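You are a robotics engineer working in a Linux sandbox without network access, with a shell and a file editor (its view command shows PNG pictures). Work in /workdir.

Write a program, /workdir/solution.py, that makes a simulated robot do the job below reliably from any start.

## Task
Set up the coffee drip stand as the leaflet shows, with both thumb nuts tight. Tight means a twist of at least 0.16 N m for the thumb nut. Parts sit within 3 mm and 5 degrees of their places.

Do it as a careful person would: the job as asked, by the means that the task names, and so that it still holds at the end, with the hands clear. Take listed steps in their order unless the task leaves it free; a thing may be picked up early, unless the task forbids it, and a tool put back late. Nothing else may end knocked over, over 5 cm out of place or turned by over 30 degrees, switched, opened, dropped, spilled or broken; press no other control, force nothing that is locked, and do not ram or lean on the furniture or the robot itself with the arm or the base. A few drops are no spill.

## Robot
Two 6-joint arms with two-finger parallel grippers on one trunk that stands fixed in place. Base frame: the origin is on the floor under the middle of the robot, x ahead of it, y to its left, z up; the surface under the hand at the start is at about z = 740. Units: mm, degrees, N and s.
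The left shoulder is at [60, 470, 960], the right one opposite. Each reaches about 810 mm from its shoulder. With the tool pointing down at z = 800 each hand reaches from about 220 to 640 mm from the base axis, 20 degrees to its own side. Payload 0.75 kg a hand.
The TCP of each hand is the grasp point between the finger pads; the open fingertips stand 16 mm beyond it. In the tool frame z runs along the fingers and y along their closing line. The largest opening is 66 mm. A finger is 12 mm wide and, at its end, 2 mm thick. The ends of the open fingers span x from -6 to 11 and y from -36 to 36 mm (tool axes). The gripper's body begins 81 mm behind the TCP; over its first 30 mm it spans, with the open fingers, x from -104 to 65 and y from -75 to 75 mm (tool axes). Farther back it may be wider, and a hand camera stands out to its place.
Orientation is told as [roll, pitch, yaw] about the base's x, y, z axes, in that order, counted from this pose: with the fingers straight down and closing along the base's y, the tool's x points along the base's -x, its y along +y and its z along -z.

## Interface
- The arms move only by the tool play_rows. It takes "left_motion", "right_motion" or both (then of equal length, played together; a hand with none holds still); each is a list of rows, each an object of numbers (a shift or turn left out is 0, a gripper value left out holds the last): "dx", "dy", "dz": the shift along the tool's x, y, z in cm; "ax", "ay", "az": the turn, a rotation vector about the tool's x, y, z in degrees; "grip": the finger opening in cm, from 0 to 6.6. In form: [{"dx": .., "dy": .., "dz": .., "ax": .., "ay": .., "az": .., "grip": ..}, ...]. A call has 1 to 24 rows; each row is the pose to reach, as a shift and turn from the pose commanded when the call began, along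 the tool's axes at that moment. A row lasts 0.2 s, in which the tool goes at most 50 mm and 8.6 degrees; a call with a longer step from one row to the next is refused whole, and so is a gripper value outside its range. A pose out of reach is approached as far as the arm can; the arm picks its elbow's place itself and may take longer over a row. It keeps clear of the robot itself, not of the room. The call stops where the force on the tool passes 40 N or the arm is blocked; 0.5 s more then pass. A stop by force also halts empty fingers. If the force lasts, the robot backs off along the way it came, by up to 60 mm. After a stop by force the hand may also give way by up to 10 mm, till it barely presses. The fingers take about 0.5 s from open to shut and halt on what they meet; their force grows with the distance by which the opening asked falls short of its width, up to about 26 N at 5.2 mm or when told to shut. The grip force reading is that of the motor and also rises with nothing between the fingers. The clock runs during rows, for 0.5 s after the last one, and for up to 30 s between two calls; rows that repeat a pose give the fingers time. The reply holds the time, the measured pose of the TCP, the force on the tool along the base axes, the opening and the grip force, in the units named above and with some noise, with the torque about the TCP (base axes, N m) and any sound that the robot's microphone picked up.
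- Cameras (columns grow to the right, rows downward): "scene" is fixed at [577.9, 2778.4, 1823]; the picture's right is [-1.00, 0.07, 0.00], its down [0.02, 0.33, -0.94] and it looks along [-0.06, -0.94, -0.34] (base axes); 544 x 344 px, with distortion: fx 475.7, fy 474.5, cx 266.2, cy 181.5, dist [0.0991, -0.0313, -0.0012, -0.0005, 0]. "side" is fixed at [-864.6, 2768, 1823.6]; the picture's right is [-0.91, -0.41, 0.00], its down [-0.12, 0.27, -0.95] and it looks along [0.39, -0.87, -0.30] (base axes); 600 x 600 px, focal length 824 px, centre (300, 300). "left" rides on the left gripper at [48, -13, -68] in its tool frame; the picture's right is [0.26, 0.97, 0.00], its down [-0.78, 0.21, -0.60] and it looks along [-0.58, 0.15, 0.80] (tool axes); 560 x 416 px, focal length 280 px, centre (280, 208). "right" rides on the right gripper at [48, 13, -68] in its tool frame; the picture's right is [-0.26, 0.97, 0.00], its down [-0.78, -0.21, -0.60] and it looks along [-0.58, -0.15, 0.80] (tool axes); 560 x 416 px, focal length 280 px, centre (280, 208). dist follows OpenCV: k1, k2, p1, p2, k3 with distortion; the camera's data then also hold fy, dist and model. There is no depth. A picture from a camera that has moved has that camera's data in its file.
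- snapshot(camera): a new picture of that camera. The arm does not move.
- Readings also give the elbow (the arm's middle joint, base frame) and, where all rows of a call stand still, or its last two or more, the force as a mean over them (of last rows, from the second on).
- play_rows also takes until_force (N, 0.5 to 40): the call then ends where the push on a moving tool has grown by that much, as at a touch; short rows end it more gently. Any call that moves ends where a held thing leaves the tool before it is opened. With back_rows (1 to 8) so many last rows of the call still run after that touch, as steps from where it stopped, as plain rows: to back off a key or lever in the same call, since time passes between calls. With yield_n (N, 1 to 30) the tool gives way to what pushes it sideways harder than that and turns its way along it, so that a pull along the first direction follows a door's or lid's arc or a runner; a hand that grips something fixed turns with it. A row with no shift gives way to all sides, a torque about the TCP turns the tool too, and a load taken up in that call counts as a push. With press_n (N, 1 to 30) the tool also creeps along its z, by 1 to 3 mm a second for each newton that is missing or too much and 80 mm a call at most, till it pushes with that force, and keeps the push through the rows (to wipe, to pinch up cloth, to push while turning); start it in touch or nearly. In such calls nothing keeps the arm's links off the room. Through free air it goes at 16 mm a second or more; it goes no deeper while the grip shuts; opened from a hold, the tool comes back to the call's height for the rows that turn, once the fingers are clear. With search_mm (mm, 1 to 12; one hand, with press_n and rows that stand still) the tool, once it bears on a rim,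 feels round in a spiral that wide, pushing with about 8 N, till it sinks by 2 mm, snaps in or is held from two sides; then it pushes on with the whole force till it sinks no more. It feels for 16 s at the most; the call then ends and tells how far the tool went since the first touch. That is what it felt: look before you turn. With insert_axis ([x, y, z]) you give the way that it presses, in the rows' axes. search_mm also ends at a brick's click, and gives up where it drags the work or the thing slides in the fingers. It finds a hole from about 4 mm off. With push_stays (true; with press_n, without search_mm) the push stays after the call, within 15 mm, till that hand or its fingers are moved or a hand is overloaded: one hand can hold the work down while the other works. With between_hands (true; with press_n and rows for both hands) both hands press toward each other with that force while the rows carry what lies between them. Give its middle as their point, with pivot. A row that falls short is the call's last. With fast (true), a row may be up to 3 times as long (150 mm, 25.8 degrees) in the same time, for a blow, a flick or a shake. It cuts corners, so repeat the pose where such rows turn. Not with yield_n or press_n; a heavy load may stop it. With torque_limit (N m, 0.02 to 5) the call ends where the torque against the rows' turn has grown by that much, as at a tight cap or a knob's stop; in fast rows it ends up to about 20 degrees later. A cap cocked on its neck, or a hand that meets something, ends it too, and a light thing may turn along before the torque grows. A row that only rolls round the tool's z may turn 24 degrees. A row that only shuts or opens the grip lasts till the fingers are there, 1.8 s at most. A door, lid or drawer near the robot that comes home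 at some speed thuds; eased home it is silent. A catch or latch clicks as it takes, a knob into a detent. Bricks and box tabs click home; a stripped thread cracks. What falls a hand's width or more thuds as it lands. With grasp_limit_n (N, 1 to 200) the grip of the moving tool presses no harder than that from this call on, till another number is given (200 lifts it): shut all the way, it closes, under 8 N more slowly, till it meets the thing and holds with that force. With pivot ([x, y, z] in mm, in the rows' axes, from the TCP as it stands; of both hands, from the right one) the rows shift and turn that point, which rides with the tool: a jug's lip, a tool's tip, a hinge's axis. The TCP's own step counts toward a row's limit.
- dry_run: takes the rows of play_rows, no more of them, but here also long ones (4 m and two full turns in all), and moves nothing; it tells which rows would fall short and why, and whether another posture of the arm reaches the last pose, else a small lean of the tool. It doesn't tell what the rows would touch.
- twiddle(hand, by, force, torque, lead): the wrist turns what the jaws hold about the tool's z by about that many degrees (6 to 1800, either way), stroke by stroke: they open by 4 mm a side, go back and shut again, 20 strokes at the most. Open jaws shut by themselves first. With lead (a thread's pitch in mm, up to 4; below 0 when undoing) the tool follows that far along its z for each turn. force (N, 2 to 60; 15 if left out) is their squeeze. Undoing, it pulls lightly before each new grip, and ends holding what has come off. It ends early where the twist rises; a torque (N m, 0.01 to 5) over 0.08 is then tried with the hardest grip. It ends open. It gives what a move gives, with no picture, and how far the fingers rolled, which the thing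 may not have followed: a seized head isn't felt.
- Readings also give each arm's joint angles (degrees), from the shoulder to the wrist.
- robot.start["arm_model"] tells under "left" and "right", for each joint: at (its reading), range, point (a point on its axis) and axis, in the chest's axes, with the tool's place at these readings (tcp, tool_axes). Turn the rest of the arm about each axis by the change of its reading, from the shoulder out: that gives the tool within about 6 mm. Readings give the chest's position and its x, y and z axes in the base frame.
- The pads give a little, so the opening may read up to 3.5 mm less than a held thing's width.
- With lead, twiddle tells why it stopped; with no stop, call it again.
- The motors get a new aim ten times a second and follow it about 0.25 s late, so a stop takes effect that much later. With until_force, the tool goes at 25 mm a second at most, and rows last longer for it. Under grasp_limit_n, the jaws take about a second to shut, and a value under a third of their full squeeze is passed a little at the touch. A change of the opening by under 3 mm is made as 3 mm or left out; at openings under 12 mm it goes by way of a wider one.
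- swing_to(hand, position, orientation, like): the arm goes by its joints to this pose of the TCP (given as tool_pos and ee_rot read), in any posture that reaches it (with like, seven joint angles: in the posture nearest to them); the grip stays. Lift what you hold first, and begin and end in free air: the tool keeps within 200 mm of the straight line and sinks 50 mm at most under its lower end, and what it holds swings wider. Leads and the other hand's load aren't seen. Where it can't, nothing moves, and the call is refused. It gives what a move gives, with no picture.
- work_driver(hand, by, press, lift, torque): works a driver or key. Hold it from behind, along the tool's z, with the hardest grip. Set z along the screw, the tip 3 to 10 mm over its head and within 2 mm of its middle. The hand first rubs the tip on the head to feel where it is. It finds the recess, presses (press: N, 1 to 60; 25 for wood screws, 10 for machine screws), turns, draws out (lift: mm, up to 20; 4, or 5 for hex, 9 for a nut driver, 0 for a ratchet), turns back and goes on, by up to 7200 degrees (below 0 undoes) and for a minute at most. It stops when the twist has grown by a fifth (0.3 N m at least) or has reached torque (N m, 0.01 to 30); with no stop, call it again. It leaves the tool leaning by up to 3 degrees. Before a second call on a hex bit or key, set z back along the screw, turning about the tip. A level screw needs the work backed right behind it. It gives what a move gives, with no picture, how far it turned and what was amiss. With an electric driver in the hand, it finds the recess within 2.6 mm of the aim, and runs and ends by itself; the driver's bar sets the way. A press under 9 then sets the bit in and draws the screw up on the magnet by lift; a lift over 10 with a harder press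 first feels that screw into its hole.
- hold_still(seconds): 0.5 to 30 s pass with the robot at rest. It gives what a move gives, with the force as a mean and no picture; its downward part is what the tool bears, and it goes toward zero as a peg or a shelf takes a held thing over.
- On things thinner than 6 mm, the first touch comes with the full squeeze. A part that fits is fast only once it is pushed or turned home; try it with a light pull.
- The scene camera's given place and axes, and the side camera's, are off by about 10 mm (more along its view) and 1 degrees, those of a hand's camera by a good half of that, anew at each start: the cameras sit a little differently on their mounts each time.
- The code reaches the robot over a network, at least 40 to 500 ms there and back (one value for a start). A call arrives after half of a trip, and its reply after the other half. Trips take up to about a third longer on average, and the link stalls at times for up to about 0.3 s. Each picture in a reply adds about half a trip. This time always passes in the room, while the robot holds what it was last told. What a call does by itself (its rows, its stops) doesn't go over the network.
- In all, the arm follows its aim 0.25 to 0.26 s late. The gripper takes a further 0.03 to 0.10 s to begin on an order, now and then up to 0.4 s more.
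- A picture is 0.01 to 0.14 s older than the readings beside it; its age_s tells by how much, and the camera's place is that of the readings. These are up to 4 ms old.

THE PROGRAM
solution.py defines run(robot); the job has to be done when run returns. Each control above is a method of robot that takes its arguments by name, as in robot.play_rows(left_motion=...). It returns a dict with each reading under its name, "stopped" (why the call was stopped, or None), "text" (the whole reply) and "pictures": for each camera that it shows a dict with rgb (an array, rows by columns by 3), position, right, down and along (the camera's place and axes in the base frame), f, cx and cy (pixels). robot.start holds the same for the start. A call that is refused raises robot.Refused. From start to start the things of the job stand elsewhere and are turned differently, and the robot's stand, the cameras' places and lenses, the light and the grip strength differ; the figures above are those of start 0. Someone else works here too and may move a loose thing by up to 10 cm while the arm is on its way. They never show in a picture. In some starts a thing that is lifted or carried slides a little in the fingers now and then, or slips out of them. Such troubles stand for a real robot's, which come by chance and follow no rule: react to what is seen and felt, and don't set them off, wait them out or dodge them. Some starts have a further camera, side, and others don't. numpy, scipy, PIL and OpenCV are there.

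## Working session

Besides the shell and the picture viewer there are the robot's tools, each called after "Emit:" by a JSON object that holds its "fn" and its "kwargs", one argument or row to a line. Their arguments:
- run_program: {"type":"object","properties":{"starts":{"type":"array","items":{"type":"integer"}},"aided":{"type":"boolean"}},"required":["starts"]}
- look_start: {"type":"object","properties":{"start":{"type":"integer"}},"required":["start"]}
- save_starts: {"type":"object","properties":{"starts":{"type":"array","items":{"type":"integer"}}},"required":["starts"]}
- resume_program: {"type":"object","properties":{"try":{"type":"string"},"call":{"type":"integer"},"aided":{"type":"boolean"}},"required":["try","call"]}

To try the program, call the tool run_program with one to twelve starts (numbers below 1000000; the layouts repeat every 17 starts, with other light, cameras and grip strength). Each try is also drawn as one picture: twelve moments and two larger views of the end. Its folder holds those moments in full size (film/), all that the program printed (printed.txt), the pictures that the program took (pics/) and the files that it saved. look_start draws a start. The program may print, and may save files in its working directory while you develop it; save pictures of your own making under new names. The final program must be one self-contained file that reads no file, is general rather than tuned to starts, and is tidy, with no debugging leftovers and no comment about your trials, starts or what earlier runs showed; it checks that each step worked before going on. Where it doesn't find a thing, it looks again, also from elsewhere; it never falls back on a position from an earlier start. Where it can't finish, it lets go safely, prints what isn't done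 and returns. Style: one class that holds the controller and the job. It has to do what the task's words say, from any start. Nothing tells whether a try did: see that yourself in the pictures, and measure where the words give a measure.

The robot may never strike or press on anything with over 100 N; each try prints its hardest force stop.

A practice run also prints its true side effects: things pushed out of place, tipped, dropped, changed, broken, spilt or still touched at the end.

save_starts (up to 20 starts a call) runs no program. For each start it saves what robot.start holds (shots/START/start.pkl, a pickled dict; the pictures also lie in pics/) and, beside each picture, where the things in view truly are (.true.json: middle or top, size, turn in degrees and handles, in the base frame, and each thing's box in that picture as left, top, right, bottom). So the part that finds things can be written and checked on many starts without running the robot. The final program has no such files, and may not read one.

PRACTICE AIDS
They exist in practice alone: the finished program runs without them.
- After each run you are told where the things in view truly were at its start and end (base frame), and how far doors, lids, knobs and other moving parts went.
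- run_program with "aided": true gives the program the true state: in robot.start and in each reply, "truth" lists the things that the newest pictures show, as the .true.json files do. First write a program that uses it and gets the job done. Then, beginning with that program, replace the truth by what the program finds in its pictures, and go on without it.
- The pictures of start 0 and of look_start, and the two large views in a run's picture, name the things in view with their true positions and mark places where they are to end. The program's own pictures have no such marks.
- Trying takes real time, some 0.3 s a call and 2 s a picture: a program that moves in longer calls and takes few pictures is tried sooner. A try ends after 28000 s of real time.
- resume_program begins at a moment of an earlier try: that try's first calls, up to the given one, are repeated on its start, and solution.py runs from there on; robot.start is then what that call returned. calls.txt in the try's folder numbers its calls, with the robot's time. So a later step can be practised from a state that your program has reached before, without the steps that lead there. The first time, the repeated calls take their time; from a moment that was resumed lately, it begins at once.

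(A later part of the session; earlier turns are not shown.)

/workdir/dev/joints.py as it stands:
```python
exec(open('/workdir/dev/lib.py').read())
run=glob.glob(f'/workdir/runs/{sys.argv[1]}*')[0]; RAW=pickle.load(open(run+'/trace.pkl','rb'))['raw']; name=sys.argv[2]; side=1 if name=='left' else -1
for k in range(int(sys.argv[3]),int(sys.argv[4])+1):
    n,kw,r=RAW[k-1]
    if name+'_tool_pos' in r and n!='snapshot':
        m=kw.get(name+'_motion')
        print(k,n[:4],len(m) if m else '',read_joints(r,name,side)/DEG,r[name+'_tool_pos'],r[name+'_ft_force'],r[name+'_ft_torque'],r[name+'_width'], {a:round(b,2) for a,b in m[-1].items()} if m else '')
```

```bash
cd /workdir; python3 dev/joints.py 016 left 36 62 | cut -c1-200
```

```text
36 play 10 [ 40.07  34.28  63.58  -2.73  81.56 -94.57] [462.0, 144.1, 933.8] [-6.1, 3.8, 0.0] [-0.1, -0.15, 0.08] 26.8 {'dx': 0.05, 'dy': -0.04, 'dz': 0.0, 'ax': 0.02, 'ay': -0.32, 'az': 60.0}
37 play 1 [ 40.07  34.29  63.48  -2.73  81.59 -94.87] [462.2, 143.9, 934.2] [-4.9, 3.8, -2.5] [-0.11, -0.1, 0.02] 36.8 {'dx': 0.0, 'dy': 0.0, 'dz': 0.0, 'ax': 0.0, 'ay': 0.0, 'az': 0.0, 'grip': 3.7}
38 play 24 [39.87 34.89 62.82 -2.75 82.83 84.83] [462.0, 146.6, 932.2] [8.1, -8.1, 0.3] [0.15, 0.15, -0.01] 36.8 {'dx': 0.22, 'dy': -0.24, 'dz': -0.81, 'ax': -0.04, 'ay': -0.35, 'az': 179.78}
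39 play 1 [39.88 34.87 62.68 -2.74 82.8  84.83] [462.5, 146.0, 933.1] [-3.5, 3.3, -1.4] [0.09, 0.19, -0.02] 36.8 {'dx': 0.1, 'dy': -0.28, 'dz': 0.75, 'ax': -0.39, 'ay': -0.07, 'az': 0.21}
40 hold  [39.89 34.88 62.59 -2.73 82.79 84.83] [462.7, 145.7, 933.4] [-1.3, 1.6, -0.2] [0.13, 0.16, -0.02] 36.8 
42 play 1 [39.88 34.88 62.09 -2.78 82.99 84.82] [463.9, 145.0, 936.1] [0.7, -0.4, 0.3] [0.12, 0.15, -0.03] 26.8 {'dx': 0.0, 'dy': 0.0, 'dz': 0.0, 'ax': 0.0, 'ay': 0.0, 'az': 0.0, 'grip': 0.0}
43 play 10 [40.2  34.51 62.77 -3.21 82.26 25.54] [463.0, 143.9, 935.9] [-2.3, 2.7, 0.2] [-0.28, -0.09, -0.01] 26.8 {'dx': 0.05, 'dy': -0.04, 'dz': 0.1, 'ax': 0.02, 'ay': -0.32, 'az': 60.01}
44 play 10 [ 40.27  34.29  63.23  -3.14  81.59 -34.31] [462.8, 143.0, 935.6] [6.1, -6.8, 5.7] [0.11, 0.18, 0.05] 26.8 {'dx': 0.05, 'dy': -0.04, 'dz': 0.0, 'ax': 0.02, 'ay': -0.32, 'az': 60.0}
45 play 10 [ 40.13  34.11  63.6   -2.68  81.73 -94.44] [461.1, 143.9, 935.2] [-7.6, 6.7, 1.0] [-0.19, -0.11, 0.05] 26.8 {'dx': 0.05, 'dy': -0.04, 'dz': 0.0, 'ax': 0.02, 'ay': -0.32, 'az': 60.0}
46 play 1 [ 40.14  34.13  63.52  -2.68  81.76 -94.7 ] [461.2, 143.8, 935.4] [-2.2, 1.5, -0.3] [0.04, 0.06, -0.03] 36.8 {'dx': 0.0, 'dy': 0.0, 'dz': 0.0, 'ax': 0.0, 'ay': 0.0, 'az': 0.0, 'grip': 3.7}
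47 play 24 [39.97 34.93 62.5  -2.82 83.59 84.63] [460.6, 146.9, 933.5] [1.0, -0.3, -3.6] [-0.07, -0.21, -0.05] 36.8 {'dx': 0.23, 'dy': -0.24, 'dz': -0.99, 'ax': -0.04, 'ay': -0.35, 'az': 179.77}
48 play 1 [39.99 34.88 62.52 -2.86 83.18 84.78] [461.6, 146.1, 933.8] [0.2, 0.3, -1.8] [0.17, 0.11, -0.01] 36.8 {'dx': 0.1, 'dy': -0.28, 'dz': 0.75, 'ax': -0.39, 'ay': -0.07, 'az': 0.21}
49 hold  [39.99 34.87 62.52 -2.85 83.14 84.84] [461.7, 145.9, 934.0] [-0.4, 0.0, -0.9] [0.13, 0.1, -0.01] 36.8 
51 play 1 [39.98 34.88 62.34 -2.84 83.09 84.83] [462.5, 145.3, 934.8] [-5.4, 4.5, 0.2] [-0.15, -0.15, -0.01] 26.8 {'dx': 0.0, 'dy': 0.0, 'dz': 0.0, 'ax': 0.0, 'ay': 0.0, 'az': 0.0, 'grip': 0.0}
52 play 10 [40.16 34.64 62.8  -3.11 82.37 25.5 ] [462.6, 144.3, 934.6] [-1.1, 0.9, -0.3] [0.02, 0.04, 0.05] 26.8 {'dx': 0.05, 'dy': -0.04, 'dz': 0.1, 'ax': 0.02, 'ay': -0.32, 'az': 60.01}
53 play 10 [ 40.25  34.4   63.23  -3.1   82.1  -34.28] [461.4, 144.2, 934.5] [-5.6, 5.8, -0.3] [-0.12, -0.21, 0.04] 26.8 {'dx': 0.05, 'dy': -0.04, 'dz': 0.0, 'ax': 0.02, 'ay': -0.32, 'az': 60.0}
54 play 10 [ 40.08  33.95  64.04  -2.68  81.32 -94.56] [461.0, 144.6, 934.3] [-4.3, 3.6, 0.4] [0.02, -0.06, 0.05] 26.8 {'dx': 0.05, 'dy': -0.04, 'dz': 0.0, 'ax': 0.02, 'ay': -0.32, 'az': 60.0}
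55 play 1 [ 40.07  33.94  63.38  -2.82  81.93 -94.78] [462.0, 144.6, 937.9] [-6.4, 6.1, -2.2] [-0.16, -0.13, 0.02] 36.8 {'dx': 0.0, 'dy': 0.0, 'dz': 0.0, 'ax': 0.0, 'ay': 0.0, 'az': 0.0, 'grip': 3.7}
56 play 24 [39.91 35.   62.59 -2.75 83.02 84.55] [462.0, 146.1, 932.4] [7.8, -7.2, -1.2] [-0.15, -0.19, -0.01] 36.8 {'dx': 0.22, 'dy': -0.24, 'dz': -0.76, 'ax': -0.05, 'ay': -0.35, 'az': 179.78}
57 play 1 [39.89 35.01 62.57 -2.73 82.77 84.74] [462.8, 145.6, 932.4] [3.0, -2.2, -0.4] [0.16, 0.1, -0.04] 36.8 {'dx': 0.1, 'dy': -0.28, 'dz': 0.75, 'ax': -0.39, 'ay': -0.07, 'az': 0.21}
58 hold  [39.9  34.97 62.61 -2.73 82.7  84.74] [462.8, 145.5, 932.6] [1.8, -1.0, -0.2] [0.14, 0.15, 0.03] 36.8 
60 play 1 [39.98 34.97 62.4  -2.84 82.94 84.83] [462.6, 145.2, 933.7] [-4.2, 3.6, 0.5] [-0.07, -0.14, 0.01] 26.8 {'dx': 0.0, 'dy': 0.0, 'dz': 0.0, 'ax': 0.0, 'ay': 0.0, 'az': 0.0, 'grip': 0.0}
61 play 10 [40.19 34.63 63.01 -3.17 82.29 25.53] [462.1, 144.7, 933.6] [-3.2, 2.2, -0.3] [0.02, 0.0, 0.04] 26.8 {'dx': 0.05, 'dy': -0.04, 'dz': 0.1, 'ax': 0.03, 'ay': -0.32, 'az': 60.01}
62 play 10 [ 40.18  34.32  63.59  -3.    81.64 -34.71] [461.7, 144.3, 933.3] [-4.9, 4.9, -1.3] [-0.05, -0.09, 0.01] 26.8 {'dx': 0.05, 'dy': -0.04, 'dz': 0.0, 'ax': 0.02, 'ay': -0.32, 'az': 60.0}
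```

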